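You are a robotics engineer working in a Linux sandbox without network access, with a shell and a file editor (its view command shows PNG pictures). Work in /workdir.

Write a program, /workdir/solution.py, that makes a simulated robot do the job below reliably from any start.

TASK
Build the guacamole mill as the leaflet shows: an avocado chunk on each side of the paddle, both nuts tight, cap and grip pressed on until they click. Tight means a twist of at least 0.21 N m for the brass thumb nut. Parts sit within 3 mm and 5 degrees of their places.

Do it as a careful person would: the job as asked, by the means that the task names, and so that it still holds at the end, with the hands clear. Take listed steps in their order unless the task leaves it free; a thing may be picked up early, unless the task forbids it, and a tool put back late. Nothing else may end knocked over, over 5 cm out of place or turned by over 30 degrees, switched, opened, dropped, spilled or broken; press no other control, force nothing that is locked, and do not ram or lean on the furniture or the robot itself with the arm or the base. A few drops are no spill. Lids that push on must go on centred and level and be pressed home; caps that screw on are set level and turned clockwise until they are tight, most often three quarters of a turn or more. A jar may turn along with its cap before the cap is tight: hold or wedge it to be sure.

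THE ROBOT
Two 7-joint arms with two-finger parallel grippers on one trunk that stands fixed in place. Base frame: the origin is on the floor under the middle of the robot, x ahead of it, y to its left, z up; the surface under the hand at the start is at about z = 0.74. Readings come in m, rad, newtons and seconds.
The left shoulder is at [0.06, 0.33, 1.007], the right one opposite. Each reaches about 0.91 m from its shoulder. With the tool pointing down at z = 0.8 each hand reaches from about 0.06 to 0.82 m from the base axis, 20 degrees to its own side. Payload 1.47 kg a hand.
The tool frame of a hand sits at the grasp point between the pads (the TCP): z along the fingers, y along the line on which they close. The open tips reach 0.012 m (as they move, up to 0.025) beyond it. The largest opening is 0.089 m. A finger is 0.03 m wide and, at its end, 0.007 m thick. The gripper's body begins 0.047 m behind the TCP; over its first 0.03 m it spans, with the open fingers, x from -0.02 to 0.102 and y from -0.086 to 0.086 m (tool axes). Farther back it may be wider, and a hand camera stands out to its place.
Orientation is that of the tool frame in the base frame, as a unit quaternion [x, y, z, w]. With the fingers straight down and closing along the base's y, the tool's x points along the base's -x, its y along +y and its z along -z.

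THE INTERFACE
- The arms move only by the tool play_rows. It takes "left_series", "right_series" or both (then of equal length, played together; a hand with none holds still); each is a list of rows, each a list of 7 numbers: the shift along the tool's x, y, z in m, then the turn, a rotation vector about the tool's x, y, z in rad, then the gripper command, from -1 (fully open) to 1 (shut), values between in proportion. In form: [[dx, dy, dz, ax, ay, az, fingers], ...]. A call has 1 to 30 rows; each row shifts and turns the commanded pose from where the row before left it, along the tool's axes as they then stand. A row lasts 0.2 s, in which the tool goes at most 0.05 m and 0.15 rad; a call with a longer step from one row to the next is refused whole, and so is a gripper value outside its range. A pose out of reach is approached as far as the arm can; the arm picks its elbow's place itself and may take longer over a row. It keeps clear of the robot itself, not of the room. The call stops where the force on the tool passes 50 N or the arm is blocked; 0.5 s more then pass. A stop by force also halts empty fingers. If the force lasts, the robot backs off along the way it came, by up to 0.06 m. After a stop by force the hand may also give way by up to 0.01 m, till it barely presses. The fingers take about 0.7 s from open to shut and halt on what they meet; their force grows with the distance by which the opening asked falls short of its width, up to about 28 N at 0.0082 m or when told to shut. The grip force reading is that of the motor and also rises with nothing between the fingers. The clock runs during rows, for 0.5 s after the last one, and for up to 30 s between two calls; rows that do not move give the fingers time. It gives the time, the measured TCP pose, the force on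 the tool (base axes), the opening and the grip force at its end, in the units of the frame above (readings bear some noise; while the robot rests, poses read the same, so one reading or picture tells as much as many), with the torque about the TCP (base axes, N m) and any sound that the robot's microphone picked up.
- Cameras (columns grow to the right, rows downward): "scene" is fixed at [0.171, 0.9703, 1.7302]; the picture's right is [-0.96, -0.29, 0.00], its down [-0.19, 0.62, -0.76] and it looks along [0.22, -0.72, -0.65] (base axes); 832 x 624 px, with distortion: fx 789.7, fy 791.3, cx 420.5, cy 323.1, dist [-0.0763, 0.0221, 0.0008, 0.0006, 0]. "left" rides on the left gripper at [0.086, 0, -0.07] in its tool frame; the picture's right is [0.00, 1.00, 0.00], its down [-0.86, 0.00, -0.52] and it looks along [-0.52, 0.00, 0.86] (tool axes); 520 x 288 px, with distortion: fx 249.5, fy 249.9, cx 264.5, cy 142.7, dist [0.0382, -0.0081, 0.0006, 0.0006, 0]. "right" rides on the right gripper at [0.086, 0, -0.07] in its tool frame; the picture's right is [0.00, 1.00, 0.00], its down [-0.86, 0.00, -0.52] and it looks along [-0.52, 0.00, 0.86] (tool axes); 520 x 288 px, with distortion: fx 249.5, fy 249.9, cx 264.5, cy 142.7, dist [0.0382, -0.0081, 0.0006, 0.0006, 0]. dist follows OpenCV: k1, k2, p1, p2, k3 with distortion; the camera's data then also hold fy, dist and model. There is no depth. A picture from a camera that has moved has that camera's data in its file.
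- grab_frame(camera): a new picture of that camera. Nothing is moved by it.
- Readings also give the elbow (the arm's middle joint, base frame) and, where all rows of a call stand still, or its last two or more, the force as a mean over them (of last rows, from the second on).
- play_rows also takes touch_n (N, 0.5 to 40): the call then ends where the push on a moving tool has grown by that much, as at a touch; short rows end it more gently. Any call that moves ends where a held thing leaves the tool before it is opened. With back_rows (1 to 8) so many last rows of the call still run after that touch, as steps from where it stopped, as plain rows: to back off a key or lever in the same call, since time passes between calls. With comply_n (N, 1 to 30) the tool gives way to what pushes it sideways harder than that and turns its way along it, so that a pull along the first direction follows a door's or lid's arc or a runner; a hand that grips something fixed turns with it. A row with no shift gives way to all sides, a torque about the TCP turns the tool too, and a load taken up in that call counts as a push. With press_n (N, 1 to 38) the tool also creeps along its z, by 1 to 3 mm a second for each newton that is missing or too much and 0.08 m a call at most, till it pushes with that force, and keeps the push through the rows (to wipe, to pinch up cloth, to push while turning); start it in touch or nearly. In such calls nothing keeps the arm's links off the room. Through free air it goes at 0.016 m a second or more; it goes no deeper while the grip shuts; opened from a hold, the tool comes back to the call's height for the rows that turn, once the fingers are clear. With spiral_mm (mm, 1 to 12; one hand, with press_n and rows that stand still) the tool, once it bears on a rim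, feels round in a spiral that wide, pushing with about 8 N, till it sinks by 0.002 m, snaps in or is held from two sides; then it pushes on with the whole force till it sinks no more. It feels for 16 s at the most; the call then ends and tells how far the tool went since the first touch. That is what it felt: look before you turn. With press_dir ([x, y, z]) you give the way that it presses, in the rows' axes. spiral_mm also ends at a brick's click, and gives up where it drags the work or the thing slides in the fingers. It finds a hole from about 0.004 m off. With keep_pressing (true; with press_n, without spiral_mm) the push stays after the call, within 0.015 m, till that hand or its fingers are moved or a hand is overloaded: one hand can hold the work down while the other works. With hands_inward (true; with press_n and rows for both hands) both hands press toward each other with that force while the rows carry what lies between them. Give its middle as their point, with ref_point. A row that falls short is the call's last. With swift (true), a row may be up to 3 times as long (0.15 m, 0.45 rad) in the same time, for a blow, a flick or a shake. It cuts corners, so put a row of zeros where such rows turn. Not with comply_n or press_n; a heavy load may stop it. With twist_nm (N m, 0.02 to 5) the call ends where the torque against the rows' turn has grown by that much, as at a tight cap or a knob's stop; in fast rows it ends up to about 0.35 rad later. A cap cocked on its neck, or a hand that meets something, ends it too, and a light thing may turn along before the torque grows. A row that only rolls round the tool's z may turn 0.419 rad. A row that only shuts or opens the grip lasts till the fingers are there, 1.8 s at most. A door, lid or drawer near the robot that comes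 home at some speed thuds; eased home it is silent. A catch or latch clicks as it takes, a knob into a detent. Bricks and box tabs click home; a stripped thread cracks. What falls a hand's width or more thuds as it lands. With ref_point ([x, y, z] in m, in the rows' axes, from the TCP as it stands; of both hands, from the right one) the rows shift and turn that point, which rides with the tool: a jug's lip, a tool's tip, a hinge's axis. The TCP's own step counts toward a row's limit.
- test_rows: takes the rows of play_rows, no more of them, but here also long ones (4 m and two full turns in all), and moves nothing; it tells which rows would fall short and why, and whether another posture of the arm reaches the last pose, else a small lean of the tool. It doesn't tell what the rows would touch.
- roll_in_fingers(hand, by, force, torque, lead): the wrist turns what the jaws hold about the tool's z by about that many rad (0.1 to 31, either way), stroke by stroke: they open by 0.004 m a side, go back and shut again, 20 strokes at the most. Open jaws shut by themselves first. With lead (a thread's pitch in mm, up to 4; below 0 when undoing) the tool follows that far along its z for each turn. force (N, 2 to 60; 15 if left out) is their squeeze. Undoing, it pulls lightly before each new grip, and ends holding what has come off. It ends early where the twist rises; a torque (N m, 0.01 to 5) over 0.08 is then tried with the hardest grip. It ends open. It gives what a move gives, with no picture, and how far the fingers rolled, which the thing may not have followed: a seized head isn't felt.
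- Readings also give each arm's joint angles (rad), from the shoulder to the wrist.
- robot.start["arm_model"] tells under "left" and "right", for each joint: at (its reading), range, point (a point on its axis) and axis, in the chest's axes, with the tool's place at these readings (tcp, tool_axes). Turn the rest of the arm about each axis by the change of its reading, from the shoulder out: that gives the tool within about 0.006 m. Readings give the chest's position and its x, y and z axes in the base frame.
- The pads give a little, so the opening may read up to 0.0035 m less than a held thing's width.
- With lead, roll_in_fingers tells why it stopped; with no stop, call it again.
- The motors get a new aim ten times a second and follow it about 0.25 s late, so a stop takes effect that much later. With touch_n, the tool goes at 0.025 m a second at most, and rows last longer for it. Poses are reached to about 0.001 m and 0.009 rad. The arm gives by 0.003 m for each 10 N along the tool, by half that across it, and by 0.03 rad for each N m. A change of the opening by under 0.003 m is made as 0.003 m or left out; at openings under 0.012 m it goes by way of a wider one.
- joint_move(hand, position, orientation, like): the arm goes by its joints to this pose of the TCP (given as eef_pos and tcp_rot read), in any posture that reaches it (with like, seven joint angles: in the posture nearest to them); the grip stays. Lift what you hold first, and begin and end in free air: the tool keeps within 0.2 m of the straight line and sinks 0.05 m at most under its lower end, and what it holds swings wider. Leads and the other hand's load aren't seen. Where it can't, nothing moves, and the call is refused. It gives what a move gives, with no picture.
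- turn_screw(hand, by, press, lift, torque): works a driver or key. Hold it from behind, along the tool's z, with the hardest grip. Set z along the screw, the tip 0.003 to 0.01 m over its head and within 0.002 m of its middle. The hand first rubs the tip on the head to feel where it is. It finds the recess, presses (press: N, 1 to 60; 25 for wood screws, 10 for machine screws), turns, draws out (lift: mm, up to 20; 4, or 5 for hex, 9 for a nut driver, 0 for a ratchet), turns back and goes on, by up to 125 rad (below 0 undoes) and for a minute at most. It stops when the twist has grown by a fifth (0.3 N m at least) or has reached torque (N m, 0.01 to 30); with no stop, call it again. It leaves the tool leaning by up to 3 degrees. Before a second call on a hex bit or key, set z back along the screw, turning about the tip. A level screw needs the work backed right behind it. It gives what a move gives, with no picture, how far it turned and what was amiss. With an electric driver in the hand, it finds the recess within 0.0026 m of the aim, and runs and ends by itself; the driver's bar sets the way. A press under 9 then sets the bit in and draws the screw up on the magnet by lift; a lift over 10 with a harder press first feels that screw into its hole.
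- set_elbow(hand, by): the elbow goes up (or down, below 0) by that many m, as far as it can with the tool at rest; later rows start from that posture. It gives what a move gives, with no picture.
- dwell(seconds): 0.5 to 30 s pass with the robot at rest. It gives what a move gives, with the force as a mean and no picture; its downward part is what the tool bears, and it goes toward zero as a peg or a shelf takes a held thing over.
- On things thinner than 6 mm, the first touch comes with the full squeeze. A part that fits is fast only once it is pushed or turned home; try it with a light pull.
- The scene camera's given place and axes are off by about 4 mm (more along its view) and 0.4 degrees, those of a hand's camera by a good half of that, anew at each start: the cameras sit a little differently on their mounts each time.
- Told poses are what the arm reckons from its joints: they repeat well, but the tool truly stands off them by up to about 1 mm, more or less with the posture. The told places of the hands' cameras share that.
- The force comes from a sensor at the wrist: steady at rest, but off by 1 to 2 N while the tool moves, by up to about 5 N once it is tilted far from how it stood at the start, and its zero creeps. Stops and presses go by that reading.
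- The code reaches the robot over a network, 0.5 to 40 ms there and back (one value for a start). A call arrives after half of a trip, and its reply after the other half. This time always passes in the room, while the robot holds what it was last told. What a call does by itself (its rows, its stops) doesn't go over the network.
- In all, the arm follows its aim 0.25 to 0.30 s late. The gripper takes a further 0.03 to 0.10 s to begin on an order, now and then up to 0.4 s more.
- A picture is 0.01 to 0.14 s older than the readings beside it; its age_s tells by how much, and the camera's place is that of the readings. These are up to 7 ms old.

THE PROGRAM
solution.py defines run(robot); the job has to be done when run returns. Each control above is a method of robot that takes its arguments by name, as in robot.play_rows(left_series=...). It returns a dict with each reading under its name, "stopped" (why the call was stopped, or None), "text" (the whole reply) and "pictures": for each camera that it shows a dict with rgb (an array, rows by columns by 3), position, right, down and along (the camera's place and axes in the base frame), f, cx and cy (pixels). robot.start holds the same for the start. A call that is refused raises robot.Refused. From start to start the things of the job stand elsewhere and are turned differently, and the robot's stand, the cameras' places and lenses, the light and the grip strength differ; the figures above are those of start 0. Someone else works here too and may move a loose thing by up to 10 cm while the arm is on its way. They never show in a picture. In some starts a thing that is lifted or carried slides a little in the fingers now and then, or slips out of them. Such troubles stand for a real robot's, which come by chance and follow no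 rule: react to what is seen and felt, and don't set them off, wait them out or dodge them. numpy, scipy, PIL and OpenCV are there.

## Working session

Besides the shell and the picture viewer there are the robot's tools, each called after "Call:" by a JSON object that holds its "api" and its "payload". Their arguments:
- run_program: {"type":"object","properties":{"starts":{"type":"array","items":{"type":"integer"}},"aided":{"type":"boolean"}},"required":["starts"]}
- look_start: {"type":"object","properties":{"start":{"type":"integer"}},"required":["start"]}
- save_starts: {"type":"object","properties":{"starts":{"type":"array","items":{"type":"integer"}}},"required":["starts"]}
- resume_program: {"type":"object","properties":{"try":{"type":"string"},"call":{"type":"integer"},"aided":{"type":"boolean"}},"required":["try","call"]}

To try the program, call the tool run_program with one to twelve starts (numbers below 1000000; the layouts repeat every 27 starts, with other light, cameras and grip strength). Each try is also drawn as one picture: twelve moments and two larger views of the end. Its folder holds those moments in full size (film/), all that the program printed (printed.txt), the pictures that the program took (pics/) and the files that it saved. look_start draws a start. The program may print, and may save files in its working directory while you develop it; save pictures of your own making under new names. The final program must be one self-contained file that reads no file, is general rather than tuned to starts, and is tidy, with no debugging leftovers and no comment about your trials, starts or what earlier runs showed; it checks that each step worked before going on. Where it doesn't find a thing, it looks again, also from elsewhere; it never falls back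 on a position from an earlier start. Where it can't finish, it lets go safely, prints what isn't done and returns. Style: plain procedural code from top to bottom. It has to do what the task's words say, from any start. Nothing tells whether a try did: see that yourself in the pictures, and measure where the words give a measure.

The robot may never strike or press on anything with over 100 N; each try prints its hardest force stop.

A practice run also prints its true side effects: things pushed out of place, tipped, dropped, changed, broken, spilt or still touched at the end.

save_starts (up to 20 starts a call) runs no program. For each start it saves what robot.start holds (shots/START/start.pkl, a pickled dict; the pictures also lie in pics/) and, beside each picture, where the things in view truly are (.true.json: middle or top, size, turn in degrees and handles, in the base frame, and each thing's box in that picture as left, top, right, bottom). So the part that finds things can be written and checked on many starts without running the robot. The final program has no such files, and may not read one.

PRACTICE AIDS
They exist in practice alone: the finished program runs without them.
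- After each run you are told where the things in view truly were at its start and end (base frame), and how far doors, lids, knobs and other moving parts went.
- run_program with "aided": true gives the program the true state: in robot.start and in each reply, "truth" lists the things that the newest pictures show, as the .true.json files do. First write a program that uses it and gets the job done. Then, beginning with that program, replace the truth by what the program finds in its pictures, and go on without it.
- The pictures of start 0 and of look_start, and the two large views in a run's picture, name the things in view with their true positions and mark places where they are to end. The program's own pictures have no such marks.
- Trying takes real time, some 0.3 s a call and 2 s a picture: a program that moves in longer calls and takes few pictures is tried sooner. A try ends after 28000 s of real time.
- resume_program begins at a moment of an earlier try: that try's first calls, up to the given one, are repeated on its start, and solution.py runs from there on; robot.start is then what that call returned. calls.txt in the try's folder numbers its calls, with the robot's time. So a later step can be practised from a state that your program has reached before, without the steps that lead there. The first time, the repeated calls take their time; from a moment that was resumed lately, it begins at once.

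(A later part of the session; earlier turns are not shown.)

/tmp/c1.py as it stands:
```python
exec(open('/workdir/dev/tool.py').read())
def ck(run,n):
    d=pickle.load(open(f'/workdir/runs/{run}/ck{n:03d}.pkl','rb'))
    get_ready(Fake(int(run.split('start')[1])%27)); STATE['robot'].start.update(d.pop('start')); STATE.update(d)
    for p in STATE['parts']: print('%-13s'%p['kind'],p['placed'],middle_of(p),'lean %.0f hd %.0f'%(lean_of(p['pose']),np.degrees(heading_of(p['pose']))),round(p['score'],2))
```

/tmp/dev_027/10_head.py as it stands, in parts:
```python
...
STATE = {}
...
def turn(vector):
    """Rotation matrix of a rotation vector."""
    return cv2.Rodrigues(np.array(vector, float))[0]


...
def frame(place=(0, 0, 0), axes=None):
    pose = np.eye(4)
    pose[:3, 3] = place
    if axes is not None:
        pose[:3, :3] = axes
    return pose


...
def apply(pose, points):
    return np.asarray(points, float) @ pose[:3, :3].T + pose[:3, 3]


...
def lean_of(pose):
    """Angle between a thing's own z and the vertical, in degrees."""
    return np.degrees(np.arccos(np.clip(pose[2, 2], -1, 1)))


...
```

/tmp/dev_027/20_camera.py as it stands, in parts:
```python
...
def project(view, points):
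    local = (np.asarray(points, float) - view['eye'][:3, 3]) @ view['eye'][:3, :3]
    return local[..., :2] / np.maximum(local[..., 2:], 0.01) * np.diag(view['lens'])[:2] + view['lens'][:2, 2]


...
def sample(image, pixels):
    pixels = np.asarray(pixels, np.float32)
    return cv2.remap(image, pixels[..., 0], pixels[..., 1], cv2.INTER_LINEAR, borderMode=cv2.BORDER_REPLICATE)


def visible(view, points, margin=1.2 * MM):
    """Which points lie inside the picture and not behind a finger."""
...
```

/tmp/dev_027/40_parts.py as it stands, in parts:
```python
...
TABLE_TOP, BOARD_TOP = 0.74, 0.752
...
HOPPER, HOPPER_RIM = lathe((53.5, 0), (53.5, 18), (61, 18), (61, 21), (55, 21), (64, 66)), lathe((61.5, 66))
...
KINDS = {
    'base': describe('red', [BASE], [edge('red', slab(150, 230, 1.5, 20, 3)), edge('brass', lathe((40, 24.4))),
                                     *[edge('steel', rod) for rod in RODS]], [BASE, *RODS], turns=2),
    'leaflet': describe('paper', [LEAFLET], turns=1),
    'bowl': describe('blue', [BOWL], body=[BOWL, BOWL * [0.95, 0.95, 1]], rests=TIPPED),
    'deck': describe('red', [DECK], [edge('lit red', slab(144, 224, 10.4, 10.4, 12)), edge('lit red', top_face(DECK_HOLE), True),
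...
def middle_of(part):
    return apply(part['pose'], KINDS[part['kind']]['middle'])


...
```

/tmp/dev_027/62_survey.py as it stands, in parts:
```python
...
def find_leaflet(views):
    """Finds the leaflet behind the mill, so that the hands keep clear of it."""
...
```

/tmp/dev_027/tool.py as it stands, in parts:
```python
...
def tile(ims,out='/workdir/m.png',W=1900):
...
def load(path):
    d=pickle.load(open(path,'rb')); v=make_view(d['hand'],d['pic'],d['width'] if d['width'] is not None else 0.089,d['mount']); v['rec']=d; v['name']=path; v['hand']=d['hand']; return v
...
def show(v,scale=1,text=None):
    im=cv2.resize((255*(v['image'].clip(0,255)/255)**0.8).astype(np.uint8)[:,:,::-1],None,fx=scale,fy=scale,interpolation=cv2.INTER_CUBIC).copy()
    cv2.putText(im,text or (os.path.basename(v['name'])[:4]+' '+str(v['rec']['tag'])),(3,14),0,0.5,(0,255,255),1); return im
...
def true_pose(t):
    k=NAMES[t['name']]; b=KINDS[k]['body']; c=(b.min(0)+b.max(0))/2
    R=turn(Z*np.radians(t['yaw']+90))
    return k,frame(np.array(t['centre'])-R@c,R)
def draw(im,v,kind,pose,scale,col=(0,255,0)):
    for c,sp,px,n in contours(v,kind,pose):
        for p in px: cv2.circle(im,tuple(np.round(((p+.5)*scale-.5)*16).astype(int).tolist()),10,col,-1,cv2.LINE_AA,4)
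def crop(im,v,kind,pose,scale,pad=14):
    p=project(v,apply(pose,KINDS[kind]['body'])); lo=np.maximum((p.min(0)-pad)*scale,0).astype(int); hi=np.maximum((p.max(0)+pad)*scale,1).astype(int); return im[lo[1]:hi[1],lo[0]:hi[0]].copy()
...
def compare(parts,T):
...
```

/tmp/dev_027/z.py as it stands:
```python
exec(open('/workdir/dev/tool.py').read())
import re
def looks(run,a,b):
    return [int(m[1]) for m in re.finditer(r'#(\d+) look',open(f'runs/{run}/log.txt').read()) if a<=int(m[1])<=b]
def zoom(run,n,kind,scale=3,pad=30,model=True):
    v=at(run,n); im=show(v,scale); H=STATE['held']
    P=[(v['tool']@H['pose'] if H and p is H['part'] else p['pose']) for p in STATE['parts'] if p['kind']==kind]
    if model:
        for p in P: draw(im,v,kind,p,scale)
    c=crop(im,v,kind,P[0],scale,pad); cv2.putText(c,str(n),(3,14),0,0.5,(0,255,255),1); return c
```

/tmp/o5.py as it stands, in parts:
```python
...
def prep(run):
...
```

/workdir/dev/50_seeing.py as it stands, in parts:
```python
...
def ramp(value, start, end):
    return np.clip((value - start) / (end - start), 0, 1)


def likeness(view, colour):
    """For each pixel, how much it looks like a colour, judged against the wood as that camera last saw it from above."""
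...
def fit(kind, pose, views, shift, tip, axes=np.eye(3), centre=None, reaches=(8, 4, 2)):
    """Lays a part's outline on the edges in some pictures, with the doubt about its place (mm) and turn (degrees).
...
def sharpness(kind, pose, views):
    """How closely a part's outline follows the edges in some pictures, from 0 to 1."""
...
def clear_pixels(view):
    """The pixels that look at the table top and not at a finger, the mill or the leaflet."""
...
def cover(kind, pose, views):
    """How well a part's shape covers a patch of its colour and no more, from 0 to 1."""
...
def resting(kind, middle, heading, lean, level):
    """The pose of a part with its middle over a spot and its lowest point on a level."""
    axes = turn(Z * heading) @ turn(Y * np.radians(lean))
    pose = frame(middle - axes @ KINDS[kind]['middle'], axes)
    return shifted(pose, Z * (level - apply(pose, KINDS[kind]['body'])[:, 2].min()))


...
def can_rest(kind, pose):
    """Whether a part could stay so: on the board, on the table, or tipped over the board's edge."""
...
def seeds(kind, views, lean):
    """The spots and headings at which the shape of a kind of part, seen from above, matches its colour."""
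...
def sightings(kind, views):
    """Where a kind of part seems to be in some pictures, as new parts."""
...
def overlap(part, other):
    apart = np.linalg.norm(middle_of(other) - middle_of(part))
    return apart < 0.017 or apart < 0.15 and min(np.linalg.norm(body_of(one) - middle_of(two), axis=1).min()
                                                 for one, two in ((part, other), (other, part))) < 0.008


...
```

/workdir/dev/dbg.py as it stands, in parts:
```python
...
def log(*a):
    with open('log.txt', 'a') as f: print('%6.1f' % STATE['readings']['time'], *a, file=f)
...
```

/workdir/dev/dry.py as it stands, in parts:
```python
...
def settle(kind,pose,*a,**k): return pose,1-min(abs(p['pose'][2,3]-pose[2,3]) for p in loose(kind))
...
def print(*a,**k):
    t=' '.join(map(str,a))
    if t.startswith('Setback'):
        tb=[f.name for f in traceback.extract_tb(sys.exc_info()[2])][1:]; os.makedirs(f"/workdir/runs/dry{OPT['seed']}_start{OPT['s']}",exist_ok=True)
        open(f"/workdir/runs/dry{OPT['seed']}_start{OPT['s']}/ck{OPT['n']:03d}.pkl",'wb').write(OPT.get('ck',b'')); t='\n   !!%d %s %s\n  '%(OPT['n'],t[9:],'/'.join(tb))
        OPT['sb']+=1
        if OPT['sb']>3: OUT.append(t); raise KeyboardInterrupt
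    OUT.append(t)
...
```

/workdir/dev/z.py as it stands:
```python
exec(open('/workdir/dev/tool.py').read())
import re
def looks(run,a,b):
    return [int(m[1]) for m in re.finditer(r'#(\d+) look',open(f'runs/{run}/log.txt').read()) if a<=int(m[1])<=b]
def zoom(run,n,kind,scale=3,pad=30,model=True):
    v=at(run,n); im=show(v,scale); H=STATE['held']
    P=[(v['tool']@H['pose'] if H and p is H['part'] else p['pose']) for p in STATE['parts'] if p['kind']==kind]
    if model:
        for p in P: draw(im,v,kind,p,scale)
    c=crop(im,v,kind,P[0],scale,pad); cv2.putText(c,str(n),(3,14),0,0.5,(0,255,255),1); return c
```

View /workdir/m.png

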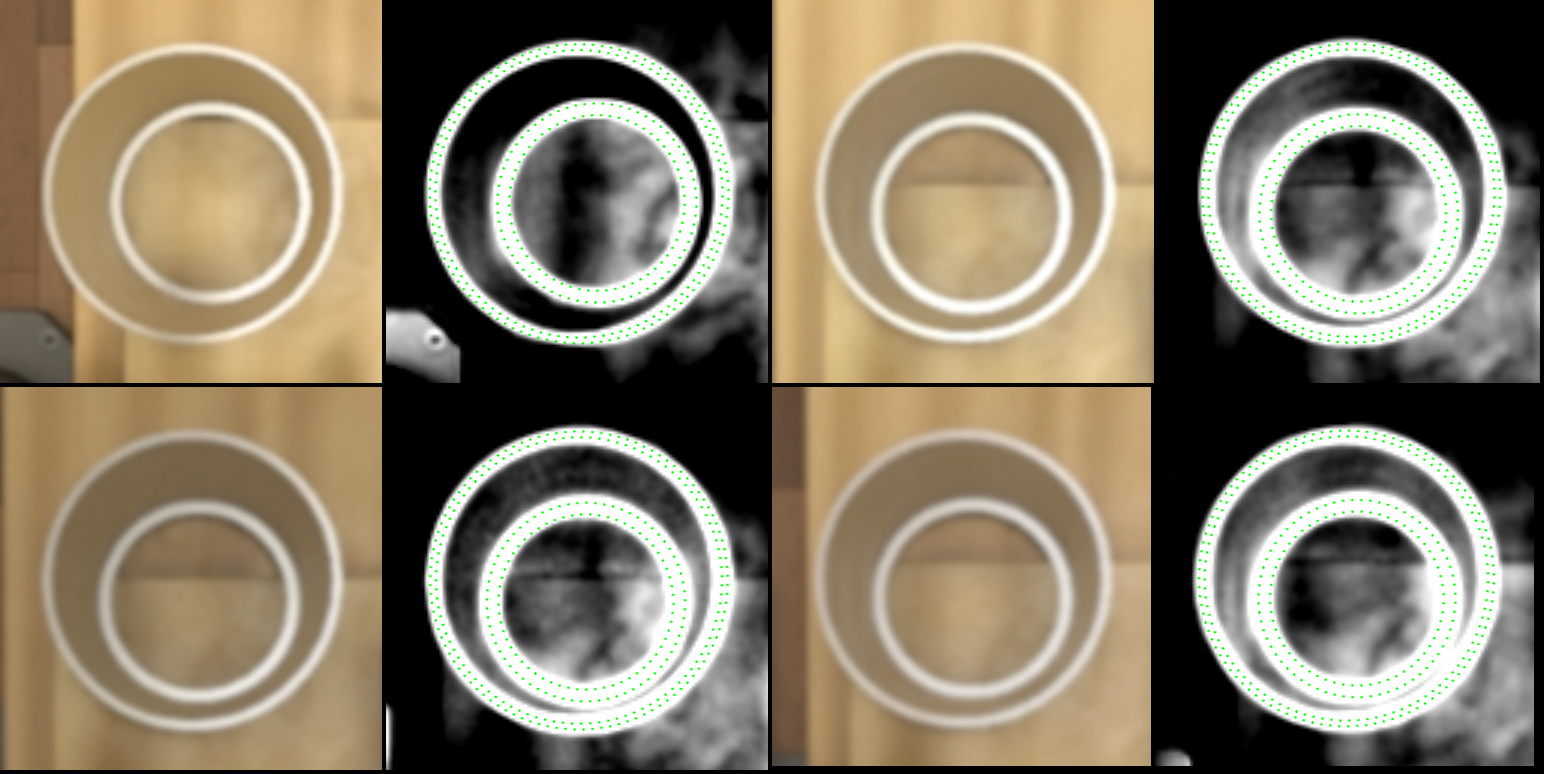

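```bash
cd /workdir; cat > /tmp/o6.py <<'E'
exec(open('/tmp/o5.py').read().split("if __name__")[0])
import collections
S=[]
for d in sorted(glob.glob('runs/029_*'))+['runs/024_start81','runs/024_start92','runs/025_start93','runs/027_start167','runs/027_start126']:
    try: V,T=prep(d[5:])
    except Exception as e: print(d,e); continue
    t=[t for t in T if t['name']=='steel hopper'][0]
    if t['tilt']>1: continue
    p=fit('hopper',true_pose(t)[1],V,(2,2,0.3),(.1,.1,.1))[0]
    for v in V:
        vis=sample(clear_pixels(v),project(v,apply(p,KINDS['hopper']['body']))[None]).mean()
        if vis>0.3: S.append(('survey' if vis>0.9 else 'edge',v,p,dict(STATE['wood'])))
for run in ('025_start93','027_start167','027_start126','027_start134','027_start108','026_start113','026_start140','026_start99','026_start84'):
    for n in looks(run,0,500):
        r=pickle.load(open(f'runs/{run}/v{n:03d}.pkl','rb'))
        if r['tag']!='hopper': continue
        v=at(run,n); likeness(v,'red'); clear_pixels(v); H=STATE['held']; P=[p for p in STATE['parts'] if p['kind']=='hopper']
        if not P: continue
        p=v['tool']@H['pose'] if H and H['part']['kind']=='hopper' else P[0]['pose']
        if visible(v,apply(p,HOPPER_RIM)).mean()>0.3: S.append(('held' if H else 'placed' if P[0]['placed'] else 'close',v,p,dict(STATE['wood'])))
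def shades(v,W):
    logs=np.log(cv2.GaussianBlur(v['image'],(0,0),0.6)+6); s=np.stack([logs.mean(2),logs[...,0]-logs[...,1],logs[...,1]-logs[...,2]])
    return s-np.float32(W[v['hand']])[:,None,None]
M={'old':lambda l,r,y:ramp(y+r,-0.1,-0.3)*ramp(y+r,-0.95,-0.7)*ramp(l,-0.9,-0.5),
 'a':lambda l,r,y:ramp(y+r,-0.2,-0.45)*ramp(y+r,-1.1,-0.85)*ramp(l,-0.9,-0.5),
 'b':lambda l,r,y:ramp(y+r,-0.25,-0.52)*ramp(y+r,-1.1,-0.85)*ramp(l,-0.9,-0.5),
 'c':lambda l,r,y:ramp(y+r-0.3*l,-0.2,-0.5)*ramp(y+r,-1.1,-0.85)*ramp(l,-0.9,-0.5),
 'd':lambda l,r,y:ramp(y+r-0.3*l,-0.25,-0.6)*ramp(y+r,-1.1,-0.85)*ramp(l,-0.9,-0.5),
 'e':lambda l,r,y:ramp(y+r-0.5*l,-0.15,-0.55)*ramp(y+r,-1.1,-0.85)*ramp(l,-0.9,-0.5)}
for name,f in M.items():
    R=collections.defaultdict(list)
    for tag,v,p,W in S:
        v['maps']['grey']=np.float32(f(*shades(v,W))); q,sh=fit('hopper',p,[v],(2,2,1),(.5,.5,.1),reaches=(5,3,2)); R[tag].append((sh,cover('hopper',q,[v])))
    print(name,' | '.join('%s %d sh %.2f/%.2f cov %.2f/%.2f'%(k,len(a),np.min(a,0)[0],np.median(a,0)[0],np.min(a,0)[1],np.median(a,0)[1]) for k,a in R.items()))
E
python3 /tmp/o6.py
```

```text
Traceback (most recent call last):
  File "/tmp/o6.py", line 14, in <module>
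    for n in looks(run,0,500):
             ^^^^^
NameError: name 'looks' is not defined
```

```bash
cd /workdir; sed -i "1s|tool.py|z.py|" /tmp/c1.py; python3 /tmp/o6.py
```

```text
old survey 15 sh 0.34/0.65 cov 0.37/0.55 | edge 15 sh 0.35/0.57 cov 0.04/0.18 | close 37 sh 0.02/0.64 cov -0.10/0.44 | held 44 sh 0.00/0.65 cov -0.15/0.13 | placed 8 sh 0.70/0.78 cov 0.00/0.01
a survey 15 sh 0.97/0.99 cov 0.59/0.66 | edge 15 sh 0.33/0.67 cov 0.03/0.13 | close 37 sh 0.03/0.87 cov -0.06/0.47 | held 44 sh 0.00/0.65 cov -0.09/0.13 | placed 8 sh 0.60/0.69 cov 0.00/0.00
b survey 15 sh 0.97/1.00 cov 0.48/0.57 | edge 15 sh 0.30/0.67 cov 0.02/0.10 | close 37 sh 0.01/0.89 cov -0.05/0.44 | held 44 sh 0.00/0.60 cov -0.06/0.12 | placed 8 sh 0.57/0.66 cov 0.00/0.00
c survey 15 sh 0.97/1.00 cov 0.60/0.67 | edge 15 sh 0.20/0.62 cov 0.04/0.12 | close 37 sh 0.02/0.88 cov -0.05/0.54 | held 44 sh 0.00/0.62 cov -0.06/0.22 | placed 8 sh 0.55/0.65 cov 0.00/0.00
d survey 15 sh 0.96/1.00 cov 0.49/0.59 | edge 15 sh 0.16/0.50 cov 0.02/0.07 | close 37 sh 0.02/0.88 cov -0.05/0.46 | held 44 sh 0.00/0.53 cov 0.00/0.15 | placed 8 sh 0.46/0.63 cov 0.00/0.00
e survey 15 sh 0.96/0.99 cov 0.55/0.64 | edge 15 sh 0.19/0.57 cov 0.04/0.10 | close 37 sh 0.02/0.88 cov -0.06/0.54 | held 44 sh 0.00/0.60 cov 0.00/0.21 | placed 8 sh 0.58/0.68 cov 0.00/0.00
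```

```bash
cd /workdir; sed "s/'hopper'/'sieve'/g; s/steel hopper/sieve disc/; s/HOPPER_RIM/SIEVE/" /tmp/o6.py | sed "s/^ 'b':.*//; s/^ 'd':.*//; s/^ 'c':.*//" > /tmp/o7.py; python3 /tmp/o7.py & 
cat > /tmp/o8.py <<'E'
exec(open('/tmp/o5.py').read().split("if __name__")[0])
ims=[]
V,T=prep('029_start58')
for v in V:
    p=np.array([0.607,-0.086,0.755]); u=project(v,p[None])[0]
    if 0<u[0]<520 and 0<u[1]<288:
        im=show(v,3); x,y=(u*3).astype(int); ims.append(im[max(y-170,0):y+170,max(x-170,0):x+170])
for run,kind in (('029_start69','nut'),('029_start75','grip')):
    print(os.popen(f"grep -A1 'close look {kind}\|way round {kind}' runs/{run}/log.txt | grep -v '#' | cut -c1-250").read())
for run,p in (('029_start69',[0.304,-0.21,0.759]),('029_start75',[0.281,-0.023,0.757])):
    for n in looks(run,19,99):
        v=at(run,n); u=project(v,np.array([p]))[0]
        if 150<u[0]<370 and 60<u[1]<230:
            im=show(v,4); x,y=(u*4).astype(int); c=im[max(y-170,0):y+170,max(x-170,0):x+170].copy(); cv2.putText(c,run[9:]+' '+str(n),(3,14),0,0.5,(0,255,255),1); ims.append(c)
tile(ims,W=1750)
E
python3 /tmp/o8.py; wait
```

```text
  62.2 close look nut [(0.84, array([ 0.3036, -0.2107,  0.759 ]), 0), (0.65, array([ 0.3756, -0.375 ,  0.759 ]), 0)]
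--
  66.9 close look nut [(0.85, array([ 0.3036, -0.2107,  0.759 ]), 0), (0.66, array([ 0.3758, -0.375 ,  0.7585]), 0)]
  66.9 way round nut [ 0.3758 -0.375   0.7585] 0 [-0.0001  0.      1.    ] -2
--
 103.3 close look nut [(0.87, array([ 0.3039, -0.2102,  0.759 ]), 0), (0.66, array([ 0.3758, -0.375 ,  0.7585]), 0)]
--
 116.0 close look nut [(0.92, array([ 0.3038, -0.21  ,  0.7586]), 0), (0.46, array([ 0.3887, -0.3728,  0.7666]), 90)]
 116.0 way round nut [ 0.3038 -0.21    0.7586] 0 [-0.     -0.0001  1.    ] -6
 116.0 base 0.76 [0.4638 0.0507 0.763 ] 0

  86.9 close look grip [(0.66, array([ 0.2806, -0.023 ,  0.7575]), 0)]
  86.9 way round grip [ 0.2806 -0.023   0.7575] 0 [ 0.     -0.0001  1.    ] 0
  86.9 base 0.72 [0.5135 0.0001 0.7631] 0

old survey 41 sh 0.38/0.87 cov 0.18/0.66 | edge 5 sh 0.32/0.61 cov 0.15/0.40 | close 16 sh 0.75/0.83 cov 0.68/0.73 | held 16 sh 0.69/0.81 cov 0.00/0.28 | placed 8 sh 0.14/0.27 cov 0.00/0.00
a survey 41 sh 0.31/0.71 cov 0.06/0.51 | edge 5 sh 0.61/0.90 cov 0.61/0.72 | close 16 sh 0.70/0.85 cov 0.52/0.70 | held 16 sh 0.65/0.77 cov 0.00/0.23 | placed 8 sh 0.14/0.32 cov 0.00/0.00
e survey 41 sh 0.18/0.56 cov 0.00/0.38 | edge 5 sh 0.56/0.90 cov 0.36/0.51 | close 16 sh 0.55/0.78 cov 0.36/0.61 | held 16 sh 0.56/0.66 cov 0.00/0.12 | placed 8 sh 0.53/0.69 cov 0.00/0.00/tmp/o8.py:9: SyntaxWarning: invalid escape sequence '\|'
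  print(os.popen(f"grep -A1 'close look {kind}\|way round {kind}' runs/{run}/log.txt | grep -v '#' | cut -c1-250").read())
```

View /workdir/m.png

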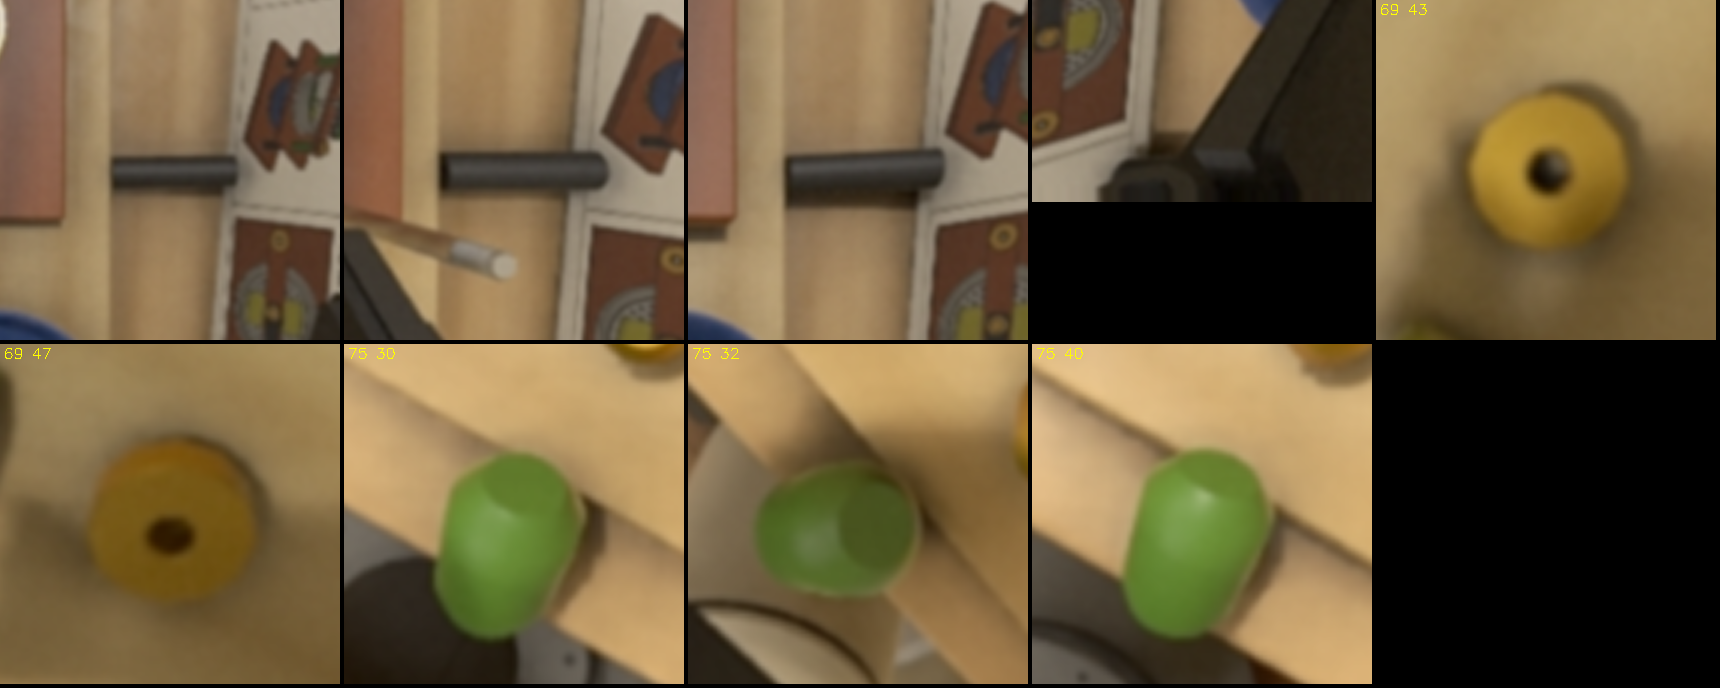

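```bash
cd /workdir; cat > /tmp/o9.py <<'E'
exec(open('/tmp/o5.py').read().split("if __name__")[0])
import time
def free(kind,spot,views,leans=(0,45,90,135)):
    out=[]
    for lean in leans:
        for h in np.arange(8 if lean else 1)*np.pi/4:
            axes=turn(Z*h)@turn(Y*np.radians(lean)); g=frame(spot-axes@KINDS[kind]['middle'],axes)
            p,s=fit(kind,g,views,(6,6,8),(20,20,20),reaches=(10,6,3,2)); p,s=fit(kind,p,views,(3,3,3),(8,8,8),reaches=(3,2))
            out.append((sharpness(kind,p,views),cover(kind,p,views),s,p))
    return sorted(out,key=lambda o:-o[0])
V=[at('029_start75',n) for n in (30,32,40)]
print([v['eye'][:3,2] for v in V])
for VV in (V,V[1:],V[2:]):
    t=time.time(); R=free('grip',np.array([0.281,-0.023,0.7575]),VV); print(time.time()-t)
    for k,c,s,p in R[:4]: print('%.2f %.2f %.2f'%(k,c,s),apply(p,KINDS['grip']['middle']),p[:3,2],round(lean_of(p)),apply(p,KINDS['grip']['body'])[:,2].min().round(4))
p=[p for p in STATE['parts'] if p['kind']=='grip'][0]['pose']; print('rest',sharpness('grip',p,V),cover('grip',p,V))
V,T=prep('029_start58'); find_leaflet(V); print(STATE['parts'][-1]['pose'][:3,3],STATE['bench'][:3,3])
for v in V: v.pop('clear',None)
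print([(s[0].round(3),round(s[1],2)) for s in seeds('long spacer',V,90)])
p=resting('long spacer',np.array([0.607,-0.086,0.755]),0,90,TABLE_TOP); print(can_rest('long spacer',p),cover('long spacer',p,V)); q,s=settle('long spacer',p,V); print(s,q[:3,3],can_rest('long spacer',q),overlap({'kind':'long spacer','pose':q},STATE['parts'][-1]))
for k,c,s,p in free('long spacer',np.array([0.607,-0.086,0.755]),V,(90,))[:2]: print('%.2f %.2f %.2f'%(k,c,s),apply(p,KINDS['long spacer']['middle']),p[:3,2],round(lean_of(p)))
E
python3 /tmp/o9.py
```

```text
[array([-0.0029, -0.0044, -1.    ]), array([-0.2907, -0.5011, -0.8151]), array([-0.0013, -0.0067, -1.    ])]
0.42878222465515137
0.57 0.90 0.88 [ 0.2751 -0.0239  0.7573] [0.8258 0.1286 0.5491] 57 0.7402
0.53 0.88 0.81 [ 0.2749 -0.0243  0.7567] [-0.7512 -0.1349 -0.6461] 130 0.7393
0.48 0.88 0.78 [ 0.275  -0.0242  0.7566] [-0.7304 -0.1204 -0.6724] 132 0.7389
0.42 0.81 0.66 [ 0.2751 -0.0244  0.7545] [-0.9038 -0.0963 -0.4169] 115 0.738
0.23172664642333984
0.57 0.86 0.83 [ 0.2749 -0.0236  0.7569] [0.8222 0.1273 0.5549] 56 0.7398
0.56 0.85 0.84 [ 0.2748 -0.0236  0.757 ] [0.8402 0.114  0.5301] 58 0.7401
0.55 0.84 0.84 [ 0.2747 -0.024   0.7558] [-0.7927 -0.1998 -0.5759] 125 0.7386
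0.54 0.86 0.84 [ 0.2749 -0.0237  0.757 ] [0.8228 0.1338 0.5524] 56 0.7398
0.14107036590576172
0.75 0.86 0.88 [ 0.2752 -0.0238  0.7568] [0.8052 0.1325 0.5781] 55 0.7394
0.74 0.86 0.89 [ 0.2753 -0.0238  0.7572] [0.8046 0.13   0.5795] 55 0.7397
0.69 0.85 0.85 [ 0.2765 -0.0238  0.759 ] [ 0.7311  0.1244 -0.6708] 132 0.7414
0.62 0.82 0.82 [ 0.2753 -0.0239  0.7536] [ 0.9162  0.1946 -0.3502] 111 0.7374
rest 0.21642211400869907 0.7912851901717088
[ 0.6513 -0.0263  0.7401] [0.4655 0.0007 0.752 ]
[(array([0.278, 0.07 , 0.758]), np.float64(1.57)), (array([ 0.602, -0.088,  0.758]), np.float64(0.0)), (array([0.294, 0.226, 0.758]), np.float64(2.62)), (array([0.268, 0.226, 0.758]), np.float64(0.52)), (array([0.298, 0.346, 0.758]), np.float64(0.26)), (array([ 0.292, -0.428,  0.758]), np.float64(0.26)), (array([0.262, 0.348, 0.758]), np.float64(2.62)), (array([0.24 , 0.396, 0.758]), np.float64(1.31))]
True 0.6908157160434215
0.7021868987662514 [ 0.5729 -0.0866  0.7499] True False
0.62 0.72 0.73 [ 0.6085 -0.0859  0.7542] [-0.9985 -0.0212 -0.0498] 93
0.61 0.72 0.70 [ 0.6083 -0.086   0.7544] [0.9988 0.0238 0.0424] 88
```

```bash
cd /workdir; cat > /tmp/p1.py <<'E'
exec(open('/tmp/o5.py').read().split("if __name__")[0])
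for d in sorted(glob.glob('runs/029_*')):
    run=d[5:]; V,T=prep(run); last=None
    for n in looks(run,19,99)+[0]:
        P=pickle.load(open(f'{d}/v{n:03d}.pkl' if n else glob.glob(d+'/ck*')[0],'rb'))['parts']
        if len(P)<3: continue
        o=compare([p for p in P if p['kind'] not in('leaflet','cap','grip','hopper','crank')],T).replace('MISSING cap','').replace('MISSING grip','').replace('MISSING hopper','').replace('MISSING crank','').strip()
        if o!=last and (o or last): print(run,n,o)
        last=o
E
python3 /tmp/p1.py
```

```text
029_start58 21 MISSING long spacer
029_start58 34 long spacer(0.59 e[-24  -2 -27] L90/0)
029_start58 38 long spacer(0.58 e[-24  -2 -27] L90/0)
029_start58 45 long spacer(0.04 e[-24  -2 -27] L90/0)
029_start62 20 long spacer(0.52 e[ 4 -1 12] L0/0)
029_start67 39 nut(0.65 e[ 5  1 14] L90/53)
029_start67 43 
029_start69 29 paddle(0.49 e[0 1 0] L0/0)
029_start69 34 paddle(0.49 e[0 1 0] L0/0) long spacer(0.47 e[0 3 1] L0/0)
029_start69 0 long spacer(0.47 e[0 3 1] L0/0) nut(0.46 e[13  2  8] L90/0)
029_start74 31 long spacer(0.44 e[1 1 0] L0/0)
029_start74 35 chunk(0.43 e[2 0 1] L0/0) long spacer(0.42 e[1 0 1] L0/0)
029_start74 45 nut(0.73 e[2 0 0] L44/51)
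029_start74 0 
029_start75 30 chunk(0.36 e[-1  1  1] L0/0)
029_start75 34 
029_start76 23 chunk(0.49 e[ 0 -3  0] L0/0)
029_start76 25 
029_start77 40 long spacer(0.46 e[0 1 1] L0/0)
029_start77 42 
029_start78 33 chunk(0.48 e[0 0 0] L0/0)
029_start78 41 nut(0.34 e[0 0 0] L0/0)
029_start78 45 
029_start79 34 bridge(0.50 e[0 0 0] L0/0)
029_start79 36 
```

```bash
cd /workdir; cat > /tmp/p2.py <<'E'
exec(open('/tmp/o5.py').read().split("if __name__")[0])
V,T=prep('029_start58'); find_leaflet(V)
for v in V: v.pop('clear',None)
print([(s[0].round(3),round(s[1],2)) for s in seeds('long spacer',V,0)])
p=resting('long spacer',np.array([0.315,-0.42,0.789]),0,0,BOARD_TOP); print(can_rest('long spacer',p),cover('long spacer',p,V),[round(cover('long spacer',p,[v]),2) for v in V]); q,s=settle('long spacer',p,V); print(s,q[:3,3])
for f in sightings('long spacer',V): print(round(f['score'],2),middle_of(f),lean_of(f['pose']))
ims=[]
for v in V:
    if visible(v,apply(p,KINDS['long spacer']['body'])).mean()>0.3:
        im=show(v,3); g=np.dstack([cv2.resize((255*likeness(v,'black')*(0.5+0.5*clear_pixels(v))).astype(np.uint8),None,fx=3,fy=3)]*3).copy(); draw(g,v,'long spacer',p,3); ims+=[crop(im,v,'long spacer',p,3,40),crop(g,v,'long spacer',p,3,40)]
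tile(ims,W=1500)
E
python3 /tmp/p2.py
```

```text
[(array([0.286, 0.094, 0.786]), np.float64(0.0)), (array([ 0.62 , -0.088,  0.786]), np.float64(0.0)), (array([ 0.316, -0.42 ,  0.786]), np.float64(0.0)), (array([0.286, 0.05 , 0.786]), np.float64(0.0)), (array([ 0.576, -0.088,  0.786]), np.float64(0.0)), (array([0.274, 0.232, 0.786]), np.float64(0.0)), (array([0.284, 0.334, 0.786]), np.float64(0.0)), (array([0.314, 0.198, 0.786]), np.float64(0.0))]
True 0.7342913850194457 [np.float64(0.0), np.float64(0.0), np.float64(0.21), np.float64(0.73), np.float64(0.68), np.float64(0.0), np.float64(0.0)]
0.852729703344118 [ 0.3161 -0.4188  0.7518]
0.85 [ 0.3161 -0.4188  0.7893] 0.0026683248532687652
0.78 [0.2793 0.0711 0.7619] 90.00061741775868
0.78 [0.2793 0.0711 0.7619] 89.99938258224125
```

View /workdir/m.png

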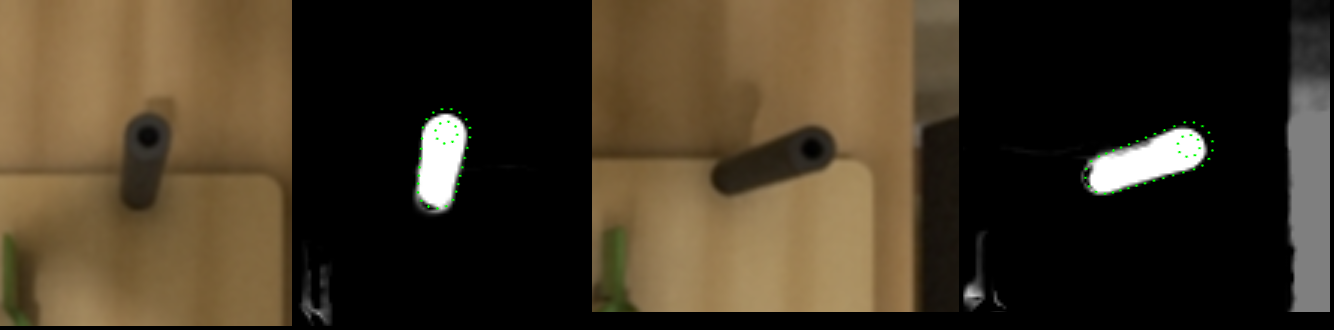

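```bash
cd /workdir; ls dev; wc -l dev/[1-7]*.py; ls runs | tail -30
```

```text
10_head.py
20_camera.py
30_arms.py
40_parts.py
50_seeing.py
60_routes.py
62_survey.py
64_grips.py
66_seats.py
70_steps.py
75_job.py
addbat.py
bench.py
build.sh
dbg.py
dry.py
e1.py
e2.py
e3.py
e4.py
e5.py
fingers.py
geo.py
kin.py
layouts.pkl
lg.sh
lib0.py
lib1.py
mont.py
moved.py
plantest.py
sub.py
t1.py
t2.py
t3.py
tool.py
x_survey.py
z.py
   100 dev/10_head.py
   123 dev/20_camera.py
   156 dev/30_arms.py
   118 dev/40_parts.py
   301 dev/50_seeing.py
   193 dev/60_routes.py
   105 dev/62_survey.py
   110 dev/64_grips.py
   138 dev/66_seats.py
   557 dev/70_steps.py
   156 dev/75_job.py
  2057 total
024_start86
024_start88
024_start92
024_start95
024_start97
025_start113
025_start84
025_start93
025_start99
026_start113
026_start140
026_start84
026_start99
027_start108
027_start126
027_start134
027_start167
029_start56
029_start58
029_start62
029_start67
029_start69
029_start71
029_start74
029_start75
029_start76
029_start77
029_start78
029_start79
dry0_start18
```

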